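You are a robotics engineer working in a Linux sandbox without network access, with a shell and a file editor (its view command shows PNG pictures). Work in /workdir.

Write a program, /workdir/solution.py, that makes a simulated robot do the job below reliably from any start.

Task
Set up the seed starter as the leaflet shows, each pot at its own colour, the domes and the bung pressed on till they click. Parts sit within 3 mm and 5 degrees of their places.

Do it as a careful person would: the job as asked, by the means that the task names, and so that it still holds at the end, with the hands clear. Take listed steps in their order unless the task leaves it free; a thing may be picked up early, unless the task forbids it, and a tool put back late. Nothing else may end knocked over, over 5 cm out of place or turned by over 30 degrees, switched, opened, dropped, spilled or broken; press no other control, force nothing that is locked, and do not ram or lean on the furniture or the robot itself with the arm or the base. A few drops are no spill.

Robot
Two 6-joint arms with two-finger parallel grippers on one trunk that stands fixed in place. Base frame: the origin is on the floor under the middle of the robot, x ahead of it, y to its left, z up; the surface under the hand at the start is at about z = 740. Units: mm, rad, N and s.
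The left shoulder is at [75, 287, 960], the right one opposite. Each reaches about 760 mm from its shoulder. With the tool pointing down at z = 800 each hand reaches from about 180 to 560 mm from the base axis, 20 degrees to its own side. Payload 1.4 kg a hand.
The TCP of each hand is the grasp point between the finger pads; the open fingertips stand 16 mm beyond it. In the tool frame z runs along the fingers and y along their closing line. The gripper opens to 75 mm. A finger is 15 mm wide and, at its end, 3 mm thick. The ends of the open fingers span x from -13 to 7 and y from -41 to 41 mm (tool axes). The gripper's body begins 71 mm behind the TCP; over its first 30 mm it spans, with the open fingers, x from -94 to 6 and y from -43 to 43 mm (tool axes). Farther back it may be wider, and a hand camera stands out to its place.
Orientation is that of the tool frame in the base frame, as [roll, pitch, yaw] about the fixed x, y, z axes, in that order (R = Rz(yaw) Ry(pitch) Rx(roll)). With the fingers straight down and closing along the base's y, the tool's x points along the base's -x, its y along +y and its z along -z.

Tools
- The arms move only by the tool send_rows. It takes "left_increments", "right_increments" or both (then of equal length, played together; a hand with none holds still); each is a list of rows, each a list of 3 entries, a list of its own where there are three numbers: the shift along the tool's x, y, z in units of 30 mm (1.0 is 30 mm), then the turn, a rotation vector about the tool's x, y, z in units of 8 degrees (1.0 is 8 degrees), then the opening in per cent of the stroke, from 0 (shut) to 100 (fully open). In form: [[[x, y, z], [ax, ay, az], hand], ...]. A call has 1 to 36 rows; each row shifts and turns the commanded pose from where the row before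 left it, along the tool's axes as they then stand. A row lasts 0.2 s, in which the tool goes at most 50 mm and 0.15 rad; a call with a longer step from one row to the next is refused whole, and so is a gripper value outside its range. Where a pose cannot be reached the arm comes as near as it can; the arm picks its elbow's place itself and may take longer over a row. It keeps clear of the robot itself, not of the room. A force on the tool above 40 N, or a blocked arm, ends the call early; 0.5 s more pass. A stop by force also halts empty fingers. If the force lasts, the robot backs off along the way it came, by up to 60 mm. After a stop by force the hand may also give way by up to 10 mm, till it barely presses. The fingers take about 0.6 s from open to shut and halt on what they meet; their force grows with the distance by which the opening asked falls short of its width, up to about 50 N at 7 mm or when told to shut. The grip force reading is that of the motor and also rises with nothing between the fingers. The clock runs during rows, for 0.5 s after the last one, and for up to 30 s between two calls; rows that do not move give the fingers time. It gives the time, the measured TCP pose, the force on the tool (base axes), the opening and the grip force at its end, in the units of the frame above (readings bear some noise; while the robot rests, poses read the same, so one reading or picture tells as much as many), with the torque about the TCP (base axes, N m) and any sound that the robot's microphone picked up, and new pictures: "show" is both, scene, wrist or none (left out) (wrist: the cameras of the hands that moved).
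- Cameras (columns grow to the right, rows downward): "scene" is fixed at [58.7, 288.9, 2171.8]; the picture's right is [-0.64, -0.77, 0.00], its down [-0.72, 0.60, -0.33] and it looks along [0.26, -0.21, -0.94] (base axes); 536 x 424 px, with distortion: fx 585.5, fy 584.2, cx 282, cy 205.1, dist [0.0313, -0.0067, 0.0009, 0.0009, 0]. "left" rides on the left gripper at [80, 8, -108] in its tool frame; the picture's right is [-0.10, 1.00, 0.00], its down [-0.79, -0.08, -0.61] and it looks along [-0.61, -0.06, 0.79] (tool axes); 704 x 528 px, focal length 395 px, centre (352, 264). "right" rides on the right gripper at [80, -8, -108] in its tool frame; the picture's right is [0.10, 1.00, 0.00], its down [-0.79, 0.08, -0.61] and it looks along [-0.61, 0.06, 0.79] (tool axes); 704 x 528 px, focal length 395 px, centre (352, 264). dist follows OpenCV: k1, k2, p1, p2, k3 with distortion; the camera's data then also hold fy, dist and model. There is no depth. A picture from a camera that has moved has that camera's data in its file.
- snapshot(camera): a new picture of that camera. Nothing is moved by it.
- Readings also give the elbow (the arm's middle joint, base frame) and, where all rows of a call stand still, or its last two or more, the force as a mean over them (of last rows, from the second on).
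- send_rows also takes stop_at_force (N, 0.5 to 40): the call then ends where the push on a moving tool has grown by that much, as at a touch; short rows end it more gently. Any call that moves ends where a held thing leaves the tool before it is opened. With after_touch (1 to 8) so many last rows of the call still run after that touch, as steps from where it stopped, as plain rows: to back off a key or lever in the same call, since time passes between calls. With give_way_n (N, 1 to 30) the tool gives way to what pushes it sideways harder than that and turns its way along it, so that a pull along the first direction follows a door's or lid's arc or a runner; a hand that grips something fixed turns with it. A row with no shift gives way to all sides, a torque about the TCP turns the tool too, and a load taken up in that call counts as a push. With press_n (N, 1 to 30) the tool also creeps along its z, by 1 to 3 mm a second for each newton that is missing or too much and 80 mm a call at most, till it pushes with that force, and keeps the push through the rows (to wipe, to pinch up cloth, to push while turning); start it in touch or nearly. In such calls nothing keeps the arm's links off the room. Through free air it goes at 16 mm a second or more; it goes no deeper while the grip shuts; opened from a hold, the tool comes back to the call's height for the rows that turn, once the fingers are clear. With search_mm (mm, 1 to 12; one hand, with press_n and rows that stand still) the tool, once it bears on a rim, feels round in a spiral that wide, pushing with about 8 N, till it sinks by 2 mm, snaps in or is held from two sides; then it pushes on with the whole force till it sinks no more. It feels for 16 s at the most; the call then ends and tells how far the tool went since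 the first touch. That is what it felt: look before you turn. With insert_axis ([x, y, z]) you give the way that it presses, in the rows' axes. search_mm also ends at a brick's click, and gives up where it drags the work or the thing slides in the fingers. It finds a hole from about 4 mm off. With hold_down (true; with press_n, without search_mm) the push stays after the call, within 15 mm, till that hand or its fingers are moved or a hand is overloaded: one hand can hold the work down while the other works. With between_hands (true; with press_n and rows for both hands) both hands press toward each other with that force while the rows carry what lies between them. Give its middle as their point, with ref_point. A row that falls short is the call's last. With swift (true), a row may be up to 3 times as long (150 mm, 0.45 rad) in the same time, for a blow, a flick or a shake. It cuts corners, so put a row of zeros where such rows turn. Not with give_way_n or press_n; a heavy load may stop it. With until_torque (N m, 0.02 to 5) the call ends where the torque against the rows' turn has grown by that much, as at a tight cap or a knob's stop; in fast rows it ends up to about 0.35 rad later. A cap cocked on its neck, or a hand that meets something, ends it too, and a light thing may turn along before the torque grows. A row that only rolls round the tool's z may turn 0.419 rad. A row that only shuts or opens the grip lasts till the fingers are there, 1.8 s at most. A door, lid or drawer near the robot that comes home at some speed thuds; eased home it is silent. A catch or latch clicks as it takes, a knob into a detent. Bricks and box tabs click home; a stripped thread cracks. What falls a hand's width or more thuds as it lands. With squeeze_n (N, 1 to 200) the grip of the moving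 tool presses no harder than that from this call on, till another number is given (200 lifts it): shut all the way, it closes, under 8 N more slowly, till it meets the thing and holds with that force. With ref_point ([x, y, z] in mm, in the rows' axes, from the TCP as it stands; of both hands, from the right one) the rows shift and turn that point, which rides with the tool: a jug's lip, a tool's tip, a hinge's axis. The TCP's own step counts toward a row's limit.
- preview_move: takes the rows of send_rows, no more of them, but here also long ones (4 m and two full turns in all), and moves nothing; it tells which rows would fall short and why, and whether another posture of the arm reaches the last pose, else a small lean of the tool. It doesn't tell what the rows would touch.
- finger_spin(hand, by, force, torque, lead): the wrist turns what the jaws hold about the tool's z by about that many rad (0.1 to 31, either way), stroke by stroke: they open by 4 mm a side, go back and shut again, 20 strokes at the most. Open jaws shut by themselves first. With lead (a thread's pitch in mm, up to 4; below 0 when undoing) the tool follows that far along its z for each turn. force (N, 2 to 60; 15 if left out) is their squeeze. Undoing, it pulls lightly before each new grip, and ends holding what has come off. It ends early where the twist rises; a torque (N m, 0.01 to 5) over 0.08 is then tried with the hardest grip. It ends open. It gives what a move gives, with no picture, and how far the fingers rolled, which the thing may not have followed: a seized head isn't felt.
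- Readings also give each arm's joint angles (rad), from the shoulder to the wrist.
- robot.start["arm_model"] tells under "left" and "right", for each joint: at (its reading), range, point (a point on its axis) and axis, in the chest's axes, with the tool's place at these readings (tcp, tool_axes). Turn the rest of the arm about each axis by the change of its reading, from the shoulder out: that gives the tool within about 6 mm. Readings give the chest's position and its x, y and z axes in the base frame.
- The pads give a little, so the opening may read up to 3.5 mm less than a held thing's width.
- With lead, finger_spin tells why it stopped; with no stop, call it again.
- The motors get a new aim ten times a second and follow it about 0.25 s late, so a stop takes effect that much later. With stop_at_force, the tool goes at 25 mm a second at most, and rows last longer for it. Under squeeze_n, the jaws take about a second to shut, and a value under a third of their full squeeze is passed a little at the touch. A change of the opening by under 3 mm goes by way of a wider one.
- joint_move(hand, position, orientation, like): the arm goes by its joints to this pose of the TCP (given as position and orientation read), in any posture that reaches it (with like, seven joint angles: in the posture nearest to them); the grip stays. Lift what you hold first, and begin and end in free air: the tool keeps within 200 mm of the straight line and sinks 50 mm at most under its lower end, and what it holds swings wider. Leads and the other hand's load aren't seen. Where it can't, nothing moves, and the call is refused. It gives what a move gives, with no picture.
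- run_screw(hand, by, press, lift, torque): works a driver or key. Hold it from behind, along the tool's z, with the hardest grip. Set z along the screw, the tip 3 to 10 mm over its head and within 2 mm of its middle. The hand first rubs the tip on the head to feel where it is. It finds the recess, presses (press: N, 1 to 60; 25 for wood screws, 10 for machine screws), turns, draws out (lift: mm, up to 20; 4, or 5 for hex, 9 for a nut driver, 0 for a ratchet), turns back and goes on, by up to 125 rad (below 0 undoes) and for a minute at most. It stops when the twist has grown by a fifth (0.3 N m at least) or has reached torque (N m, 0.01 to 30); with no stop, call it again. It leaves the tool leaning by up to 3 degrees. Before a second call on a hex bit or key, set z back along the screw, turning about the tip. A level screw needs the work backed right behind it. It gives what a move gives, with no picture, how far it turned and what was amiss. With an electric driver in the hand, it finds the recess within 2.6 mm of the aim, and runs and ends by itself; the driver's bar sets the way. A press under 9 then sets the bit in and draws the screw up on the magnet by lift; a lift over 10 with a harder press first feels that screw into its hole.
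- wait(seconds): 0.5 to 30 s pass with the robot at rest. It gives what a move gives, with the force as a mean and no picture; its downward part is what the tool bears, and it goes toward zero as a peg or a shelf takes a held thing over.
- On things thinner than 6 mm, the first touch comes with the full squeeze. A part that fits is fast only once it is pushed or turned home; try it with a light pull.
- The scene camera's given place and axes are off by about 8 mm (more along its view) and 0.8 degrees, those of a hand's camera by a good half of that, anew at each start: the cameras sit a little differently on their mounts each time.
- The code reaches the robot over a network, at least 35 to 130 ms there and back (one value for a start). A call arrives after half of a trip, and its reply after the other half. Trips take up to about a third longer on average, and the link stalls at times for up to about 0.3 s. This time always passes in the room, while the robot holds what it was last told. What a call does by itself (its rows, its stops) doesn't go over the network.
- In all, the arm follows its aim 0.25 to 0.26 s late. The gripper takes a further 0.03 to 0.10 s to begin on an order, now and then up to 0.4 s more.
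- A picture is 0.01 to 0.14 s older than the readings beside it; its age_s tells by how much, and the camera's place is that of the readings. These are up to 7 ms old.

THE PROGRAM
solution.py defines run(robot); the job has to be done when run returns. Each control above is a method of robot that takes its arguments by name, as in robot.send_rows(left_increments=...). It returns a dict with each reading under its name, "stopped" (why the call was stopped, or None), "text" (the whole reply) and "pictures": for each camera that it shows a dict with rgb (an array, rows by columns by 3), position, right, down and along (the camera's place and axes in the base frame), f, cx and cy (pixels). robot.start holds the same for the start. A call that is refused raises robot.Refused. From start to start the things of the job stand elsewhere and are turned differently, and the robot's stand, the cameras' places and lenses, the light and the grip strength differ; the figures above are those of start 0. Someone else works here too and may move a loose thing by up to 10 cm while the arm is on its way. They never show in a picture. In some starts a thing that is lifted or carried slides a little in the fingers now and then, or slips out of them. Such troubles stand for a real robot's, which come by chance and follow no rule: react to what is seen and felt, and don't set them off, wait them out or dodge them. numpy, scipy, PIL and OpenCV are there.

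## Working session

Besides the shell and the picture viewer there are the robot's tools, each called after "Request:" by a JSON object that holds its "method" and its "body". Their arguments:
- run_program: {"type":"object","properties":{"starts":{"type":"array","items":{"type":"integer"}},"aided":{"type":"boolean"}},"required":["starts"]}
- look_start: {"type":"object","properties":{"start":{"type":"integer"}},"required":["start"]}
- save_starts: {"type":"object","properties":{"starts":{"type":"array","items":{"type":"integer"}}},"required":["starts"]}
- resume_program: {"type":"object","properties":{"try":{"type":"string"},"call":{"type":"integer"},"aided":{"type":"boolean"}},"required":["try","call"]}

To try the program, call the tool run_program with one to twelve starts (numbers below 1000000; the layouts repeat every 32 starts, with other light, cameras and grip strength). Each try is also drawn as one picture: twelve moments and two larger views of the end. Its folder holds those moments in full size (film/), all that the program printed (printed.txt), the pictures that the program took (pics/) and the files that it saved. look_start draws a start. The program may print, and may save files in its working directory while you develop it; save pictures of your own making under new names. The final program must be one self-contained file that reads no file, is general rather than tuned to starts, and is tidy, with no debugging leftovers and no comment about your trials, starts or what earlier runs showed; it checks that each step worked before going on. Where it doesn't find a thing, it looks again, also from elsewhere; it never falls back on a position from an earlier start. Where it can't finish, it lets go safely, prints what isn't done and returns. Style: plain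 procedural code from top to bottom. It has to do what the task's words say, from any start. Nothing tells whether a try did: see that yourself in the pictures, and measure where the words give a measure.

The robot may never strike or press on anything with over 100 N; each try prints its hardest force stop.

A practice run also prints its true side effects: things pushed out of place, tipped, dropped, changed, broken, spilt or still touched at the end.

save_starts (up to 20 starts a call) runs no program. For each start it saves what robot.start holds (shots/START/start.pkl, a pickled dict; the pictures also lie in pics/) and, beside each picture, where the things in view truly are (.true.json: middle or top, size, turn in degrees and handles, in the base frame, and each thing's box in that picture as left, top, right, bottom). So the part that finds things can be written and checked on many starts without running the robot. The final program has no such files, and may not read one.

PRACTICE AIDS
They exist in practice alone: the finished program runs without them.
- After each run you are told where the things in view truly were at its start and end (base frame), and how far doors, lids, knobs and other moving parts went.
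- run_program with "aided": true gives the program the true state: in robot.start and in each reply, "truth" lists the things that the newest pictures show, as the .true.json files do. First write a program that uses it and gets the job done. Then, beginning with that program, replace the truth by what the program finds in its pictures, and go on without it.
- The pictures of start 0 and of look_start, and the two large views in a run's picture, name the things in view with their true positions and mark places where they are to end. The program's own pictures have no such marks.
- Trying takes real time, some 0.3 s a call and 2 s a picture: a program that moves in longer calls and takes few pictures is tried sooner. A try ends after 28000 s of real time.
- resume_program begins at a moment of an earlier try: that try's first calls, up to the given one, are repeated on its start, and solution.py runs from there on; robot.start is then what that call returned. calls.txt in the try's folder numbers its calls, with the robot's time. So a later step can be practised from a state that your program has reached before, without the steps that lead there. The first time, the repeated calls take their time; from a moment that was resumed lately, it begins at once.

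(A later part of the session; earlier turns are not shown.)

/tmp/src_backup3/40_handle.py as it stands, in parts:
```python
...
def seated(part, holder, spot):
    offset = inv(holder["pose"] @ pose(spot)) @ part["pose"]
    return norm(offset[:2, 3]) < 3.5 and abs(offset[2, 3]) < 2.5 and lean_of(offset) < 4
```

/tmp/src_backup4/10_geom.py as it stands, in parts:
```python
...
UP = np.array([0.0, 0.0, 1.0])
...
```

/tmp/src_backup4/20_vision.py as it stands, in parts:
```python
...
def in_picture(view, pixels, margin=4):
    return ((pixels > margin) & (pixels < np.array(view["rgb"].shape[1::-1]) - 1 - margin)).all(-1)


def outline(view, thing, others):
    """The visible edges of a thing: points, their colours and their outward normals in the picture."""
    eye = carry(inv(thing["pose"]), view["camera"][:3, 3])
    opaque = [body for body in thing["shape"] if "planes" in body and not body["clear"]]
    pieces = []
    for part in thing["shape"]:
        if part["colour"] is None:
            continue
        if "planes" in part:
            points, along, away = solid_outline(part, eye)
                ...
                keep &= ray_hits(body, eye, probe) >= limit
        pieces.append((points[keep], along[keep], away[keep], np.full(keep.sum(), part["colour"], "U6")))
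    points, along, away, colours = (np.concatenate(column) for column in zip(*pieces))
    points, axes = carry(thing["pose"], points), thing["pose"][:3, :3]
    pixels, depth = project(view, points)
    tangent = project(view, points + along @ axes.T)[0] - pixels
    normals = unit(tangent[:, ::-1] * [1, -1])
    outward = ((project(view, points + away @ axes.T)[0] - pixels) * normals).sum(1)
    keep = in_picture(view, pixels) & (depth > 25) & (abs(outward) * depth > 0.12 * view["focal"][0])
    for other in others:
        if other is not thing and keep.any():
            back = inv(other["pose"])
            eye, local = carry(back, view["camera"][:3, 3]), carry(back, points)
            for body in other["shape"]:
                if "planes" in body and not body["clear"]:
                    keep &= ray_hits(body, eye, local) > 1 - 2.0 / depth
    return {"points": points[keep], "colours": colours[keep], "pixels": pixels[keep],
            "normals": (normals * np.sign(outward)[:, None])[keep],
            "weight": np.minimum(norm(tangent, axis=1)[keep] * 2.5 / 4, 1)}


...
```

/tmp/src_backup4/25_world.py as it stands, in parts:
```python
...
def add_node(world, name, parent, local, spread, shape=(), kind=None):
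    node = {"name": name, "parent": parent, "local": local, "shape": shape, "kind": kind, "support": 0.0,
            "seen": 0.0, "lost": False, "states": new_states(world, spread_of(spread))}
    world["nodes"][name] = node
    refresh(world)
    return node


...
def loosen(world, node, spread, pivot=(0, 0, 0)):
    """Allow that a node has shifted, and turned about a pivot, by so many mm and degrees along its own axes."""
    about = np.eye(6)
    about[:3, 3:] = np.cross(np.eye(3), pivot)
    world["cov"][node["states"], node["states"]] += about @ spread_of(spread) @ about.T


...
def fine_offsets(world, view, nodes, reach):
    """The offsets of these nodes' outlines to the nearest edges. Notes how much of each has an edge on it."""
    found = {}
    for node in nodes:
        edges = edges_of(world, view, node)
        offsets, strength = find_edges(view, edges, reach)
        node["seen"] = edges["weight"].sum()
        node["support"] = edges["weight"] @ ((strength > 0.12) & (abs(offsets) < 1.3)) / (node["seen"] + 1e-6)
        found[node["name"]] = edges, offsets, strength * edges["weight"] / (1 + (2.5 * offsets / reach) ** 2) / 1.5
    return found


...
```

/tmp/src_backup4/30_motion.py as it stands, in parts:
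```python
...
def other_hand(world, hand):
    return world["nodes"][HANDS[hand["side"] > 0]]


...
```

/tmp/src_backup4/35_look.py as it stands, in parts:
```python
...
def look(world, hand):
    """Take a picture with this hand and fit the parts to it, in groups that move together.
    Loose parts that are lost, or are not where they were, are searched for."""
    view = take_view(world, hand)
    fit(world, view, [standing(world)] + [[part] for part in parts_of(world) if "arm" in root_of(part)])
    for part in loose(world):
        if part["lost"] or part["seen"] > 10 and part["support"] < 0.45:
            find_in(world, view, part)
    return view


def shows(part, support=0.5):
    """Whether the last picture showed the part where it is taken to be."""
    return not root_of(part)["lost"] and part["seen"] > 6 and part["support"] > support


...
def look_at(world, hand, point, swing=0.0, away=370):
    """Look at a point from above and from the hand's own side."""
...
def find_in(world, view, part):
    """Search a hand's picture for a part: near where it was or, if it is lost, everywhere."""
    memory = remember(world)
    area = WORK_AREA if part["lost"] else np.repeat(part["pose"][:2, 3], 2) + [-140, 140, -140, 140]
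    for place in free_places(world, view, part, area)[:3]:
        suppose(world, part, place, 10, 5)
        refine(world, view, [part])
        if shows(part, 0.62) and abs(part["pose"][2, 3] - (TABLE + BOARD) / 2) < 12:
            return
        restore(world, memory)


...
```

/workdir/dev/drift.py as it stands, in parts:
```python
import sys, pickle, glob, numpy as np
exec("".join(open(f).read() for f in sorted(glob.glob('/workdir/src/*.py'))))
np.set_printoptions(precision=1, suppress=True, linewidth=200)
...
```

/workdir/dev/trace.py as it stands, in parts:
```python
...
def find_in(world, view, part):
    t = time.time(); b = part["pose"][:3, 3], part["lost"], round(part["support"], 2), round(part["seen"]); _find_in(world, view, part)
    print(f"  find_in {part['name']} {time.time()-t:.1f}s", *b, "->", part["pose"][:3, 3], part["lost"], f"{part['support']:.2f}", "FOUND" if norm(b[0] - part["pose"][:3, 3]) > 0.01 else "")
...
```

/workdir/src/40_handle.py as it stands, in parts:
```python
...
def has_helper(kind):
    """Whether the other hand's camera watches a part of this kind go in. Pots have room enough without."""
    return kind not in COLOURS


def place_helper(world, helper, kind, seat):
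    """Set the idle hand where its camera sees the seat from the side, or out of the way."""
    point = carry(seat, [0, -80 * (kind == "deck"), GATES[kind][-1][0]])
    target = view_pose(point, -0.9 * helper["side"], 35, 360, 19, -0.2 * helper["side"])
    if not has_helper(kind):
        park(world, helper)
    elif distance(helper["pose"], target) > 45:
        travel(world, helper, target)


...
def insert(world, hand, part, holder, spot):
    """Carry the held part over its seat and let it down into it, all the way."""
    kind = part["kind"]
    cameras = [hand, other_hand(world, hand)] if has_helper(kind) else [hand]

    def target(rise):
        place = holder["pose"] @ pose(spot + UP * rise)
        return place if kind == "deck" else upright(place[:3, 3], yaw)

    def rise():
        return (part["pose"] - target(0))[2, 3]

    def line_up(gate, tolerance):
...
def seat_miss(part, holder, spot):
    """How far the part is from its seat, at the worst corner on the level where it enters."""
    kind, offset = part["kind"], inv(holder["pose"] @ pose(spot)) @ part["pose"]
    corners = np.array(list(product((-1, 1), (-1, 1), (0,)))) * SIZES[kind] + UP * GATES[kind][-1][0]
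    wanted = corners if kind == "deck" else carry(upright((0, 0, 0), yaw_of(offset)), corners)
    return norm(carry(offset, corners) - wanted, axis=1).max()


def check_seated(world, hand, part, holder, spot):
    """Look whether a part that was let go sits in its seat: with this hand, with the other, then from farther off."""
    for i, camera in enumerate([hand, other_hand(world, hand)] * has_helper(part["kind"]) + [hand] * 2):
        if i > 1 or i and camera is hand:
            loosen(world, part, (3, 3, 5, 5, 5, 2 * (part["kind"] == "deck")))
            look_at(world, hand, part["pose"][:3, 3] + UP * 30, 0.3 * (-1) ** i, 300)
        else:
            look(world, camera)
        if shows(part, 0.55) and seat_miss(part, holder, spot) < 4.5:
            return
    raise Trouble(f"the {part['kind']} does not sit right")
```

```bash
cd /workdir; sed -n 100,140p runs/030_start17/trace.txt | cut -c1-260; echo ------; sed -n 122,135p runs/030_start19/trace.txt | cut -c1-260; sed -n 272,290p runs/030_start19/trace.txt | cut -c1-260; ls runs/030_start17 | head -150 | tr '\n' ' '
```

```text
 78 feel 5 [-0.1 -0.   5.3] -> [-0.5  0.1 -1.2] F [0.2, 0.1, 1.0]
  fit v079_left 0.2s trough:0.90/190/1.2 dome 2:0.50/6/1.9 float:1.00/37/1.3 deck:0.88/361/0.1
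  fit v080_right 0.3s trough:0.88/151/0.1 blue:0.53/36/0.2 float:1.00/25/0.0 deck:0.89/152/0.1
  held deck change [ 0.  -0.1  0.1] [-0.4 -0.6  0. ] open 15.3 
  seat miss 1.1 deck [-0.5 -0.7 -0.2] rot [-0.2  0.  -0.1] 0.89/152
  vs truth: deck [-0.9 -4.8 -0.1] tilt 0.1/0 yaw -0.5; trough [-1.4 -4.1  0.1] tilt 0.1/0 yaw -0.4
 82 set_grip 36 F [-0.4, 0.5, -0.1] open 36.4 gf 0.1 elb 0.86 dz -1.7
 84 reset left [  0.7 -29.7  12.9  -6.4   0.7   0. ]
 84 ease left [  0.   0. -20.] -> [-1.4  0.  -2. ] [-0.1 -0.1 -0.1] .--+.. F [4.8, -2.8, -0.6]
 85 move left [539.  47. 849.] err [ 3.1 -1.3  7.1] [-0.4 -0.7  0.1] elb 0.73
  fit v086_left 0.2s trough:0.90/184/1.9 deck:0.77/475/2.0 block 3:0.32/21/1.8 float:1.00/37/2.0
  find_in block 3 0.1s [ 532.4 -149.5  748.1] False 0.32 21 -> [450.1 -59.  747.2] False 0.86 FOUND
  seat miss 1.1 deck [-0.8 -0.5  0.2] rot [-0.   0.1  0. ] 0.77/475
  vs truth: deck [-0.9 -5.3  0.3] tilt 0.2/0 yaw -0.4; trough [-1.1 -4.8  0.1] tilt 0.1/0 yaw -0.4
===== purple on deck
== checkpoint at86 call 86 time 164.5 real 207
 grip purple left lean 16 yaw -0.04 0.0s
TRUTH block [535.0, -145.0, 782.0] tilt 0 yaw -90.0 off by 90
 87 move left [462. 285. 863.] err [ 0.4 -0.7  2.2] [ 0.  -0.1 -0.3] elb 1.73
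 88 move right [ 270. -450.  970.] err [-0.4  0.2 -1.7] [-0.1  0.2 -0.4] elb 1.84
  fit v089_left 0.2s trough:0.96/80/2.3 deck:0.95/175/2.3
 90 move left [462. 285. 831.] err [0.5 0.9 0.3] [-0.   0.1  0.1] elb 1.80
  fit v091_left 0.3s trough:0.93/68/1.0 deck:0.91/139/0.9
 92 ease left [ 0.3  0.5 29.3] -> [ 1.4 -0.3  0.3] [-0.3  1.9  1. ] .+.-.+ F [-5.1, -0.4, 0.7]
 93 ease left [ 1.4 -0.3  0.3] -> [ 0.1 -0.   0.9] [-0.2  2.1  0.7] .-.+.- F [0.2, -0.3, -0.5]
  fit v094_left 0.2s trough:0.85/53/1.0 deck:0.81/91/1.0
 96 set_grip 0 F [2.2, -0.7, -0.5] open 49.0 gf 16.0 elb 1.80 dz 0.2
 97 move left [462. 285. 833.] err [-1.  -0.2 -0.6] [ 0.   0.1 -0. ] elb 1.75
  fit v098_left 0.2s trough:0.97/77/0.8 deck:0.89/158/0.7 purple:0.92/137/0.2
  held purple change [0.1 0.2 0.1] [-0.2 -0.1 -0. ] open 49.0 
== checkpoint held98 call 98 time 187.5 real 227
 99 move left [544. 148. 895.] err [ 1.3 -0.8  2.2] [-0.1 -0.2 -0. ] elb 0.77
  fit v100_left 0.5s trough:0.99/199/2.6 deck:0.74/287/2.4 block 2:0.49/45/3.1 block 3:0.00/69/2.4 dome 1:0.55/15/3.0 float:1.00/25/2.7 purple:0.87/138/0.5
  find_in block 3 0.2s [450.  -58.7 747.1] False 0.0 69 -> [ 532.5 -149.9  747.9] False 0.66 FOUND
  held purple change [-0.4  0.   0.3] [0.2 0.2 0. ] open 49.0 
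 101 move left [544. 148. 868.] err [-0.4  0.2 -6.6] [0.2 0.6 0.1] elb 0.89
 103 reset left [  0.2   6.3  10.3 -22.   -0.9   0.2]
 103 ease purple [-3.6  1.2  6.4] -> [-0.4  0.8  0.5] [0.5 1.6 0.1] .+--.. F [1.8, -0.8, 0.6]
 104 lower 12.5 moved [ -3.4   1.1 -11.9] dq [-0.3 23.6  2.7 -3.2  0.1  0.4] F [-0.1, -0.2, 0.9]
 105 ease purple [-1.2  1.1 22. ] -> [ 1.4 -1.1  1.5] [0.6 2.3 0.8] +++-++ F [-2.2, -0.3, 0.8]
 106 ease purple [ 1.4 -1.1  7.1] -> [ 1.4 -1.1  2.8] [ 0.6  2.5 -1.7] .+-+-- F [3.8, -1.8, 4.2]
------
  fit v096_left 0.2s trough:1.00/51/0.6 deck:0.90/55/0.6
 98 set_grip 0 F [-0.9, 0.0, 1.4] open 49.2 gf 16.6 elb 1.81 dz 0.1
 99 move left [441. 288. 832.] err [-0.3 -0.1 -1.2] [ 0.  -0.1 -0. ] elb 1.77
  fit v100_left 0.2s trough:1.00/68/0.2 deck:0.90/135/0.3 purple:0.88/136/0.6
  held purple change [0.3 0.2 0.1] [ 0.2 -0.1  0. ] open 49.2 
== checkpoint held100 call 100 time 195.0 real 272
 101 move left [512. 159. 893.] err [0.4 0.1 1.7] [-0. -0. -0.] elb 0.93
  fit v102_left 0.2s trough:1.00/161/3.6 deck:0.89/174/3.4 block 2:0.53/15/3.9 block 3:0.41/18/4.1 purple:0.92/136/0.4
  find_in block 3 0.1s [ 537.3 -228.9  748. ] False 0.41 18 -> [ 541.3 -348.9  748. ] False 0.88 FOUND
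  held purple change [-0.3 -0.   0.3] [0.1 0.1 0. ] open 49.2 
TRUTH block [535.0, -230.0, 782.0] tilt 0 yaw -40.0 off by 84
 103 move left [512. 159. 867.] err [-0.6 -0.1  0.6] [0.  0.1 0.2] elb 1.03
 104 ease purple [-3.4  0.9 13.6] -> [0.6 0.7 1.8] [0.4 1.1 0. ] .+.-+- F [1.0, -1.1, 0.5]
 105 lower 13.8 moved [ -4.8   1.5 -14. ] dq [-0.3 32.1 -3.5  3.6  0.2  0.2] F [1.5, -0.8, 0.2]
  fit v205_right 0.4sR dome 1:0.51/246/0.9
 207 reset right [-1.7 16.7 -2.7 -0.2  6.  12.6]
 207 ease right [ 0.1 -0.6 39.2] -> [ 2.6 -0.5  2.5] [ 0.3  0.9 -2. ] ++.-++ F [0.0, 0.1, 0.2]
 208 ease right [ 2.6 -0.5  2.5] -> [ 0.4 -0.1  1.6] [ 0.7  1.1 -2.9] ...+.+ F [0.3, -0.4, -0.6]
  fit v209_right 0.6sR dome 1:0.30/231/0.2
  find_in dome 1 0.1s [ 625.2 -233.1  747.9] False 0.3 231 -> [ 625.2 -233.1  747.9] False 0.30 
 211 set_grip 0 F [1.2, 0.7, 0.2] open 39.8 gf 6.2 elb 1.72 dz 0.0
 212 move right [ 534. -315.  843.] err [-1.  -0.7 -2.4] [-0.1  0.2 -0.1] elb 1.68
  fit v213_right 0.5sR block 3:0.01/64/1.0 dome 1:0.45/249/1.2 block 1:0.85/50/0.2
  find_in block 3 0.1s [ 537.3 -318.4  747.9] False 0.01 64 -> [ 536.1 -233.3  748.7] False 0.88 FOUND
  held block 1 change [ 0.  -0.1  0.2] [ 0.2 -0.  -0. ] open 39.8 
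== checkpoint held213 call 213 time 397.3 real 472
 214 move right [520.  83. 915.] err [ 0.5 -0.6 -0. ] [ 0.1 -0.  -0.2] elb 0.63
  fit v215_right 0.4s trough:0.80/52/1.9 deck:0.49/62/1.8 purple:0.81/69/2.3 orange:0.95/97/2.0 blue:1.00/9/1.8 block 2:0.65/36/2.3 block 1:0.86/82/0.3
  fit v216_left 0.6s trough:0.88/87/1.5 deck:0.56/96/1.3 purple:0.94/46/1.5 orange:0.85/74/1.4 blue:0.84/48/1.3 block 2:0.83/32/1.2 float:0.97/18/1.5 block 1:0.98/47/1.2
  held block 1 change [-0.4 -0.2  0.1] [-0.1 -0.2 -0. ] open 39.8 
 217 move right [520.  84. 897.] err [-0.4 -0.  -0.4] [ 0.1  0.2 -0.2] elb 0.71
 218 ease block 1 [-2.1 -1.1 12.6] -> [1.8 0.3 0.8] [-0.6  0.6  0.1] .+--.- F [0.3, 0.5, 0.7]
 219 lower 12.8 moved [ -3.5  -3.  -15.4] dq [-0.  19.2 14.1 -7.1  0.4  1. ] F [-3.0, -2.1, -1.0]
calls.txt eases.pkl film film.png log.pkl pics printed.txt solution.py trace.txt v003_left.jpg v007_right.jpg v011_left.jpg v014_left.jpg v017_right.jpg v019_right.jpg v023_left.jpg v026_right.jpg v028_right.jpg v030_right.jpg v034_right.jpg v036_right.jpg v037_left.jpg v042_right.jpg v043_left.jpg v046_right.jpg v047_left.jpg v052_right.jpg v056_left.jpg v058_left.jpg v062_left.jpg v066_left.jpg v068_left.jpg v069_right.jpg v071_left.jpg v072_right.jpg v075_left.jpg v076_right.jpg v079_left.jpg v080_right.jpg v086_left.jpg v089_left.jpg v091_left.jpg v094_left.jpg v098_left.jpg v100_left.jpg v107_left.jpg v112_left.jpg v114_left.jpg v116_left.jpg v118_left.jpg v122_left.jpg v125_left.jpg v131_left.jpg v137_left.jpg v139_left.jpg v141_left.jpg v145_left.jpg v149_left.jpg v151_left.jpg v157_left.jpg v162_left.jpg v166_right.jpg v168_right.jpg v171_right.jpg v175_right.jpg v177_right.jpg v178_left.jpg v185_right.jpg v186_left.jpg v192_right.jpg v195_right.jpg v197_right.jpg v200_right.jpg v204_right.jpg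 v206_right.jpg v207_left.jpg v212_right.jpg v213_left.jpg v220_right.jpg v223_right.jpg v225_right.jpg v227_right.jpg v235_right.jpg v238_right.jpg v239_left.jpg v244_right.jpg v245_left.jpg v251_right.jpg v255_right.jpg v257_right.jpg v261_right.jpg v265_right.jpg v268_right.jpg v269_left.jpg v273_right.jpg v274_left.jpg v290_right.jpg v292_right.jpg v295_right.jpg v299_right.jpg v301_right.jpg v302_left.jpg v307_right.jpg v308_left.jpg v322_right.jpg v324_right.jpg v327_right.jpg v331_right.jpg v333_right.jpg v334_left.jpg v338_right.jpg v339_left.jpg v351_right.jpg v353_right.jpg v355_right.jpg v359_right.jpg v362_right.jpg v363_left.jpg v367_right.jpg v368_left.jpg w_at112.pkl w_at137.pkl w_at162.pkl w_at192.pkl w_at220.pkl w_at23.pkl w_at251.pkl w_at287.pkl w_at319.pkl w_at348.pkl w_at52.pkl w_at86.pkl w_held122.pkl w_held149.pkl w_held175.pkl w_held204.pkl w_held235.pkl w_held265.pkl w_held299.pkl w_held331.pkl w_held34.pkl w_held359.pkl w_held66.pkl w_held98.pkl 
```

```bash
cd /workdir; cat dev/sheet.py; python3 dev/sheet.py 2 800 runs/030_start17/v086_left.jpg runs/030_start19/v102_left.jpg runs/030_start19/v209_right.jpg runs/030_start19/v213_right.jpg
```

```text
import sys, cv2, numpy as np
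# sheet.py cols width files...
cols,w=int(sys.argv[1]),int(sys.argv[2]); ims=[]
for f in sys.argv[3:]:
    im=cv2.imread(f)
    if f.endswith(('left.png','right.png')): im=im[::-1,::-1].copy()
    im=cv2.resize(im,(w,w*3//4),interpolation=cv2.INTER_AREA if w<im.shape[1] else cv2.INTER_CUBIC)
    cv2.putText(im,f.split('/')[-1][:-4],(4,16),0,0.55,(0,255,255),1); ims.append(im)
while len(ims)%cols: ims.append(ims[0]*0)
cv2.imwrite('/workdir/dev/m.png',np.vstack([np.hstack(ims[i:i+cols]) for i in range(0,len(ims),cols)]))
```

View /workdir/dev/m.png

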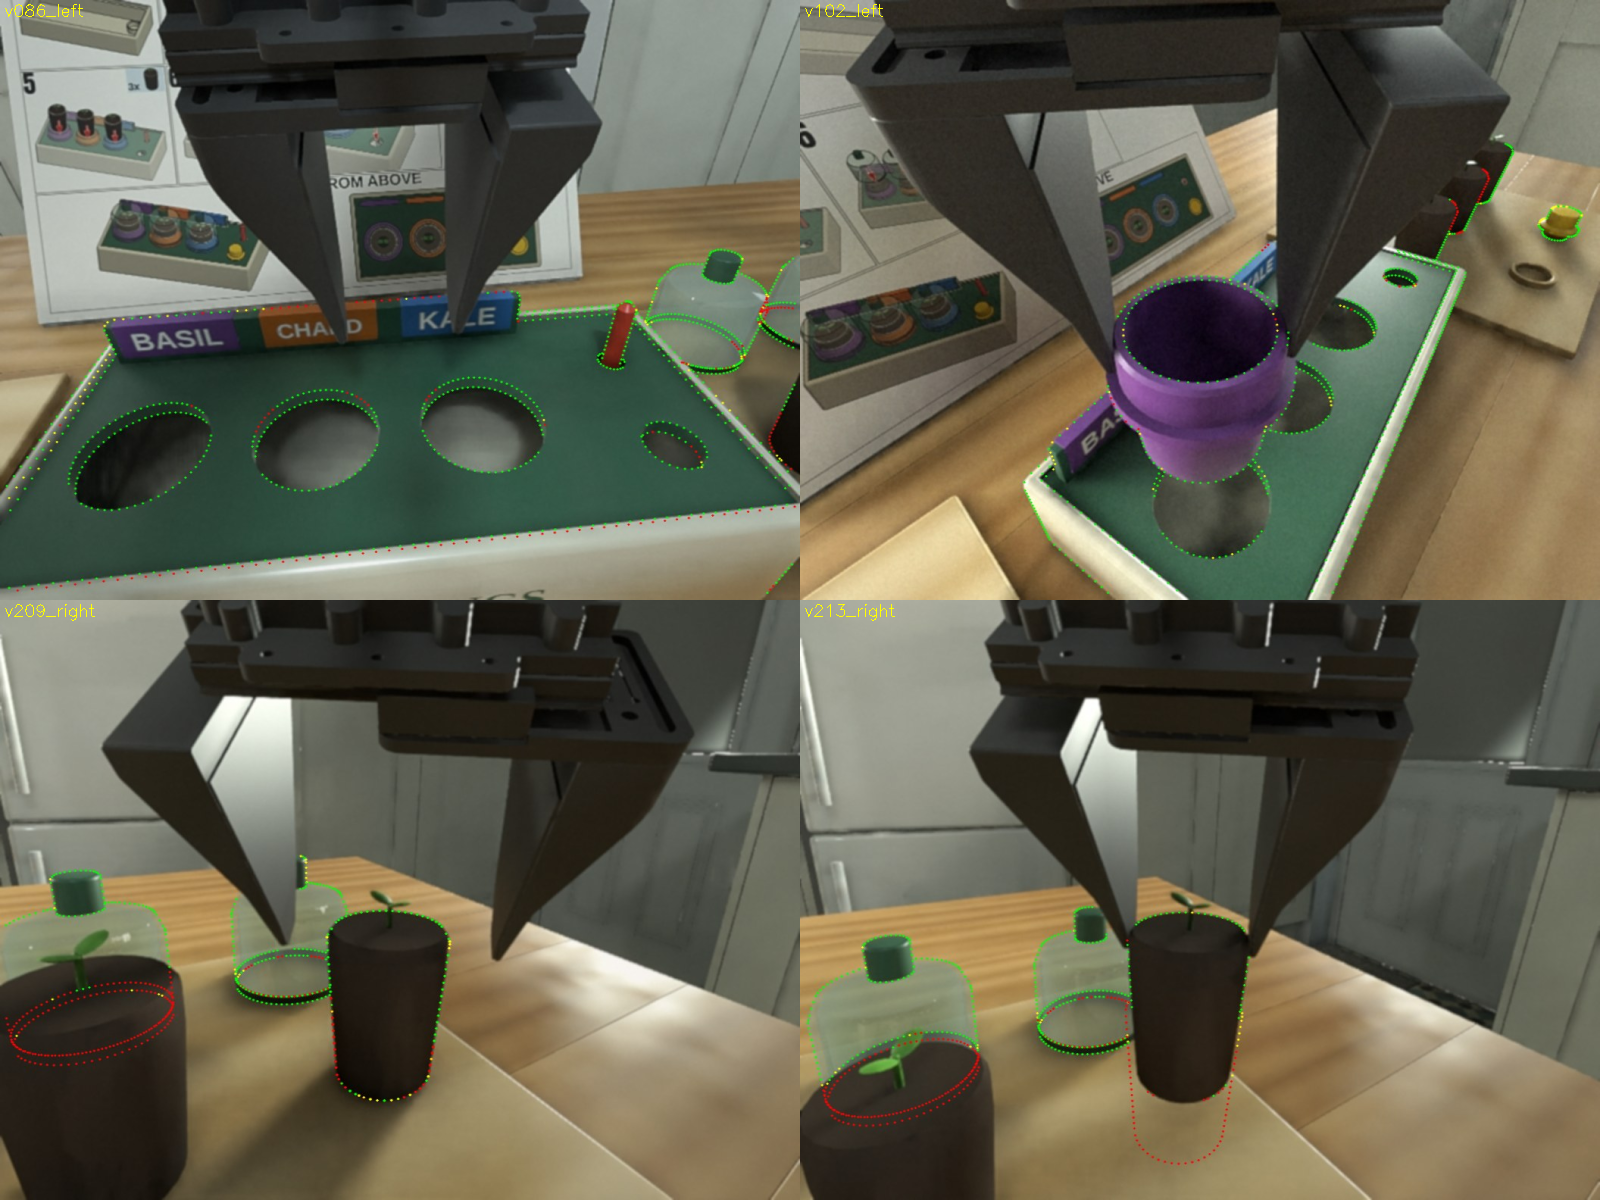

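```bash
cd /workdir; cat /tmp/ed.py; cp -r src /tmp/src_backup5; python3 - <<'EOF'
import sys; sys.path.insert(0,'/tmp')
def sub(f,a,b):
    s=open('/workdir/src/'+f).read(); assert s.count(a)==1,(f,a,s.count(a)); open('/workdir/src/'+f,'w').write(s.replace(a,b))
sub('20_vision.py','''    keep = in_picture(view, pixels) & (depth > 25) & (abs(outward) * depth > 0.12 * view["focal"][0])
''','''    sharp = abs(outward) * depth > 0.12 * view["focal"][0]
    keep = in_picture(view, pixels) & (depth > 25) & sharp
''')
sub('20_vision.py','''            "normals": (normals * np.sign(outward)[:, None])[keep],
''','''            "normals": (normals * np.sign(outward)[:, None])[keep], "share": keep[keep] / max(sharp.sum(), 1),
''')
sub('20_vision.py','''    """The visible edges of a thing: points, their colours and their outward normals in the picture."""''',
'''    """The visible edges of a thing: points, their colours, their outward normals in the picture,
    their shares of the whole outline and their weights as measurements."""''')
sub('25_world.py','''"seen": 0.0, "lost": False''','''"seen": 0.0, "share": 0.0, "lost": False''')
sub('25_world.py','''        node["seen"] = edges["weight"].sum()
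''','''        node["seen"], node["share"] = edges["weight"].sum(), edges["share"].sum()
''')
sub('35_look.py','''        if part["lost"] or part["seen"] > 10 and part["support"] < 0.45:''','''        if part["lost"] or part["share"] > 0.6 and part["seen"] > 10 and part["support"] < 0.45:''')
sub('35_look.py','''        if shows(part, 0.62) and abs(''','''        if shows(part, 0.62) and part["share"] > 0.5 and abs(''')
sub('40_handle.py','''    for i, camera in enumerate([hand, other_hand(world, hand)] * has_helper(part["kind"]) + [hand] * 2):
        if i > 1 or i and camera is hand:
            loosen(world, part, (3, 3, 5, 5, 5, 2 * (part["kind"] == "deck")))
            look_at(world, hand, part["pose"][:3, 3] + UP * 30, 0.3 * (-1) ** i, 300)
        else:
            look(world, camera)
        if shows(part, 0.55) and seat_miss(part, holder, spot) < 4.5:
            return
''','''    def seated():
        return shows(part, 0.55) and seat_miss(part, holder, spot) < 4.5

    for camera in cameras_for(world, hand, part):
        look(world, camera)
        if seated():
            return
    for swing in (0.3, -0.3):
        loosen(world, part, (3, 3, 5, 5, 5, 2 * (part["kind"] == "deck")))
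        look_at(world, hand, part["pose"][:3, 3] + UP * 30, swing, 300)
        if seated():
            return
''')
sub('40_handle.py','''def place_helper(world''','''def cameras_for(world, hand, part):
    return [hand, other_hand(world, hand)] if has_helper(part["kind"]) else [hand]


def place_helper(world''')
sub('40_handle.py','''    kind = part["kind"]
    cameras = [hand, other_hand(world, hand)] if has_helper(kind) else [hand]
''','''    kind, cameras = part["kind"], cameras_for(world, hand, part)
''')
EOF
sed -i 's/round(part\["seen"\]); _find_in/round(part["seen"]), round(part["share"], 2); _find_in/; s/f"{part\[.support.\]:.2f}", "FOUND"/f"{part['"'"'support'"'"']:.2f} share {part['"'"'share'"'"']:.2f}", "FOUND"/' dev/trace.py; grep -n "def find_in" -A3 dev/trace.py; dev/build.sh dev/trace.py; grep -n -B12 -A25 "slipped" runs/029_start8/trace.txt | cut -c1-220
```

```text
def sub(f,a,b):
    s=open(f).read(); assert s.count(a)==1,(f,a,s.count(a)); open(f,'w').write(s.replace(a,b))
def between(f,a,b,new):
    s=open(f).read(); i=s.index(a); j=s.index(b,i) if b else len(s); open(f,'w').write(s[:i]+new+s[j:])
32:def find_in(world, view, part):
33-    t = time.time(); b = part["pose"][:3, 3], part["lost"], round(part["support"], 2), round(part["seen"]), round(part["share"], 2); _find_in(world, view, part)
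34-    print(f"  find_in {part['name']} {time.time()-t:.1f}s", *b, "->", part["pose"][:3, 3], part["lost"], f"{part['support']:.2f} share {part['share']:.2f}", "FOUND" if norm(b[0] - part["pose"][:3, 3]) > 0.01 else "")
35-def survey(world):
1656 solution.py
```

```bash
cd /workdir; grep -n -B14 -A25 "Trying" runs/029_start8/trace.txt | cut -c1-220; grep -n SLID runs/029*/trace.txt runs/030*/trace.txt | cut -c1-200
```

```text
255-===== block on orange
256-== checkpoint at196 call 196 time 363.1 real 369
257- grip block 3 right lean 37 yaw 0.15 0.2s
258- 197 move right [ 524. -231.  883.] err [0.8 0.2 3.1] [ 0.3 -0.2 -0.1] elb 1.74
259- 198 move left [393. 210. 983.] err [-0.1 -0.9  2.6] [-0.5 -0.2 -0.1] elb 1.73
260-  fit v199_right 0.3s trough:1.00/65/5.3 deck:1.00/11/5.0
261- 200 move right [ 524. -231.  851.] err [-1.3 -0.4  0.9] [-0.2  0.  -0. ] elb 1.81
262-  fit v201_right 0.3s trough:1.00/62/1.9 deck:0.81/9/1.9
263- 202 ease right [-1.3 -0.2 40.8] -> [ 1.6  0.9 -0.5] [-0.3  1.6  0.1] ++.-.+ F [-1.7, 0.5, 1.7]
264- 203 ease right [ 1.6  0.9 -0.5] -> [ 0.5  0.4 -0.7] [-0.6  1.8  0.5] ...+.- F [-1.5, 0.6, -0.7]
265-  fit v204_right 0.4s trough:0.97/56/1.0 deck:0.85/6/1.1
266- 206 set_grip 0 F [-1.5, -0.1, -0.1] open 39.9 gf 6.3 elb 1.81 dz -0.8
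267-   call 207 send_rows stopped in row 5 (right hand): the held thing left the tool; the commanded pose is now the measured one ['stopped in row 5 (right hand): the held thing left the tool; the commanded pose is now t
268- 208 reset right [  2.5 -20.1  -5.9   5.5  -0.1  -0.1]
269:Trying again: the right arm was stopped on its way.
270-TRUTH block [535.0, -227.0, 782.0] tilt 0 yaw -45.0 off by 88
271- 210 set_grip 70 F [-1.3, -0.1, 0.7] open 69.7 gf 0.1 elb 1.77 dz -0.3
272- 211 move right [ 407. -249.  973.] err [0.8 0.3 1.7] [ 0.  -0.1 -0.2] elb 1.54
273-  fit v212_right 0.3s trough:0.97/103/2.0 deck:0.38/91/2.1 orange:0.80/39/2.1 blue:0.92/75/2.1 float:1.00/22/2.0
274-  find_in block 3 0.1s [ 532.  -230.9  748. ] True 0.96 88 -> [ 530.7 -227.1  748. ] False 0.95 FOUND
275- grip block 3 right lean 37 yaw 0.15 0.1s
276- 213 move right [ 525. -228.  883.] err [ 1.2 -0.1  3.3] [-0.3 -0.5  0.2] elb 1.74
277-  fit v214_right 0.2s trough:1.00/64/3.0 deck:0.93/11/3.0
278- 215 move right [ 525. -228.  851.] err [ 1.  -0.   0.4] [-0.1 -0.3 -0.1] elb 1.80
279-  fit v216_right 0.2s trough:0.99/62/0.7 deck:0.82/9/0.7
280- 217 ease right [ 1.7 -0.2 40.1] -> [ 1.1 -0.8  0.3] [-0.1  2.1 -0.6] -+.-.+ F [-1.1, -0.9, 0.0]
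281- 218 ease right [ 1.1 -0.8  0.3] -> [1.4 0.7 0.5] [0.2 2.  0.3] ...--- F [-0.6, 0.7, -1.1]
282- 219 ease right [1.4 0.7 0.5] -> [ 0.1  0.5 -0. ] [-0.2  2.4  0.6] ...++- F [-1.3, -0.9, -1.0]
283-  fit v220_right 0.2s trough:0.99/61/1.7 deck:0.79/8/1.5
284- 221 ease right [0.3 1.5 0.1] -> [ 0.6 -0.5 -0. ] [-0.7  2.3  0.2] ....+. F [-0.5, 0.1, 0.1]
285- 223 set_grip 0 F [0.7, 0.4, 0.0] open 39.7 gf 5.6 elb 1.80 dz 0.5
286- 224 move right [ 526. -228.  842.] err [-1.4 -1.3 -1.6] [ 0.   0.  -0.1] elb 1.77
287-  fit v225_right 0.2s trough:1.00/63/0.6 deck:0.90/9/0.6 block 3:0.94/81/0.7
288-  held block 3 change [-0.3 -0.3  0. ] [ 0.9 -1.   0. ] open 39.7 
289-== checkpoint held225 call 225 time 413.2 real 420
290- 227 reset right [  2.3  21.3 -25.4  -2.7  -8.4  -7.2]
291- 227 move right [513.  93. 914.] err [-2.2 -3.4 -0.4] [ 0.6 -0.8 -0. ] elb 0.53
292-  fit v228_right 0.6sR trough:0.74/57/1.3 deck:0.05/37/1.4 purple:0.79/47/2.7 orange:0.97/65/1.4 block 2:0.85/26/3.0 block 3:0.79/81/0.1
293-  fit v229_left 0.6s trough:0.90/114/1.2 deck:0.53/89/1.1 purple:0.95/57/1.2 orange:0.81/74/1.1 blue:0.96/53/1.2 block 2:0.85/30/1.2 float:0.97/18/1.2 block 3:1.00/46/1.0
294-  held block 3 change [ 0.3  0.  -0. ] [-0.1  0.6 -0. ] open 39.7 
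runs/029_start4/trace.txt:242:  held block 3 change [-1.1  0.  -3.2] [ 0.1 -0.5 -0. ] open 39.9 SLID
runs/029_start6/trace.txt:309:  held block 3 change [ 0.5  0.  -0.3] [-0.3 -6.  -0. ] open 39.9 SLID
runs/029_start6/trace.txt:318:  held block 3 change [-0.7 -0.   0.5] [0.2 5.5 0. ] open 39.9 SLID
runs/030_start11/trace.txt:77:  held deck change [ 3.  -0.1  0.8] [0.1 0.1 0.4] open 15.4 SLID
runs/030_start17/trace.txt:319:  held block 1 change [-0.1 -0.1 -3.5] [-0.5  0.1  0. ] open 39.6 SLID
```

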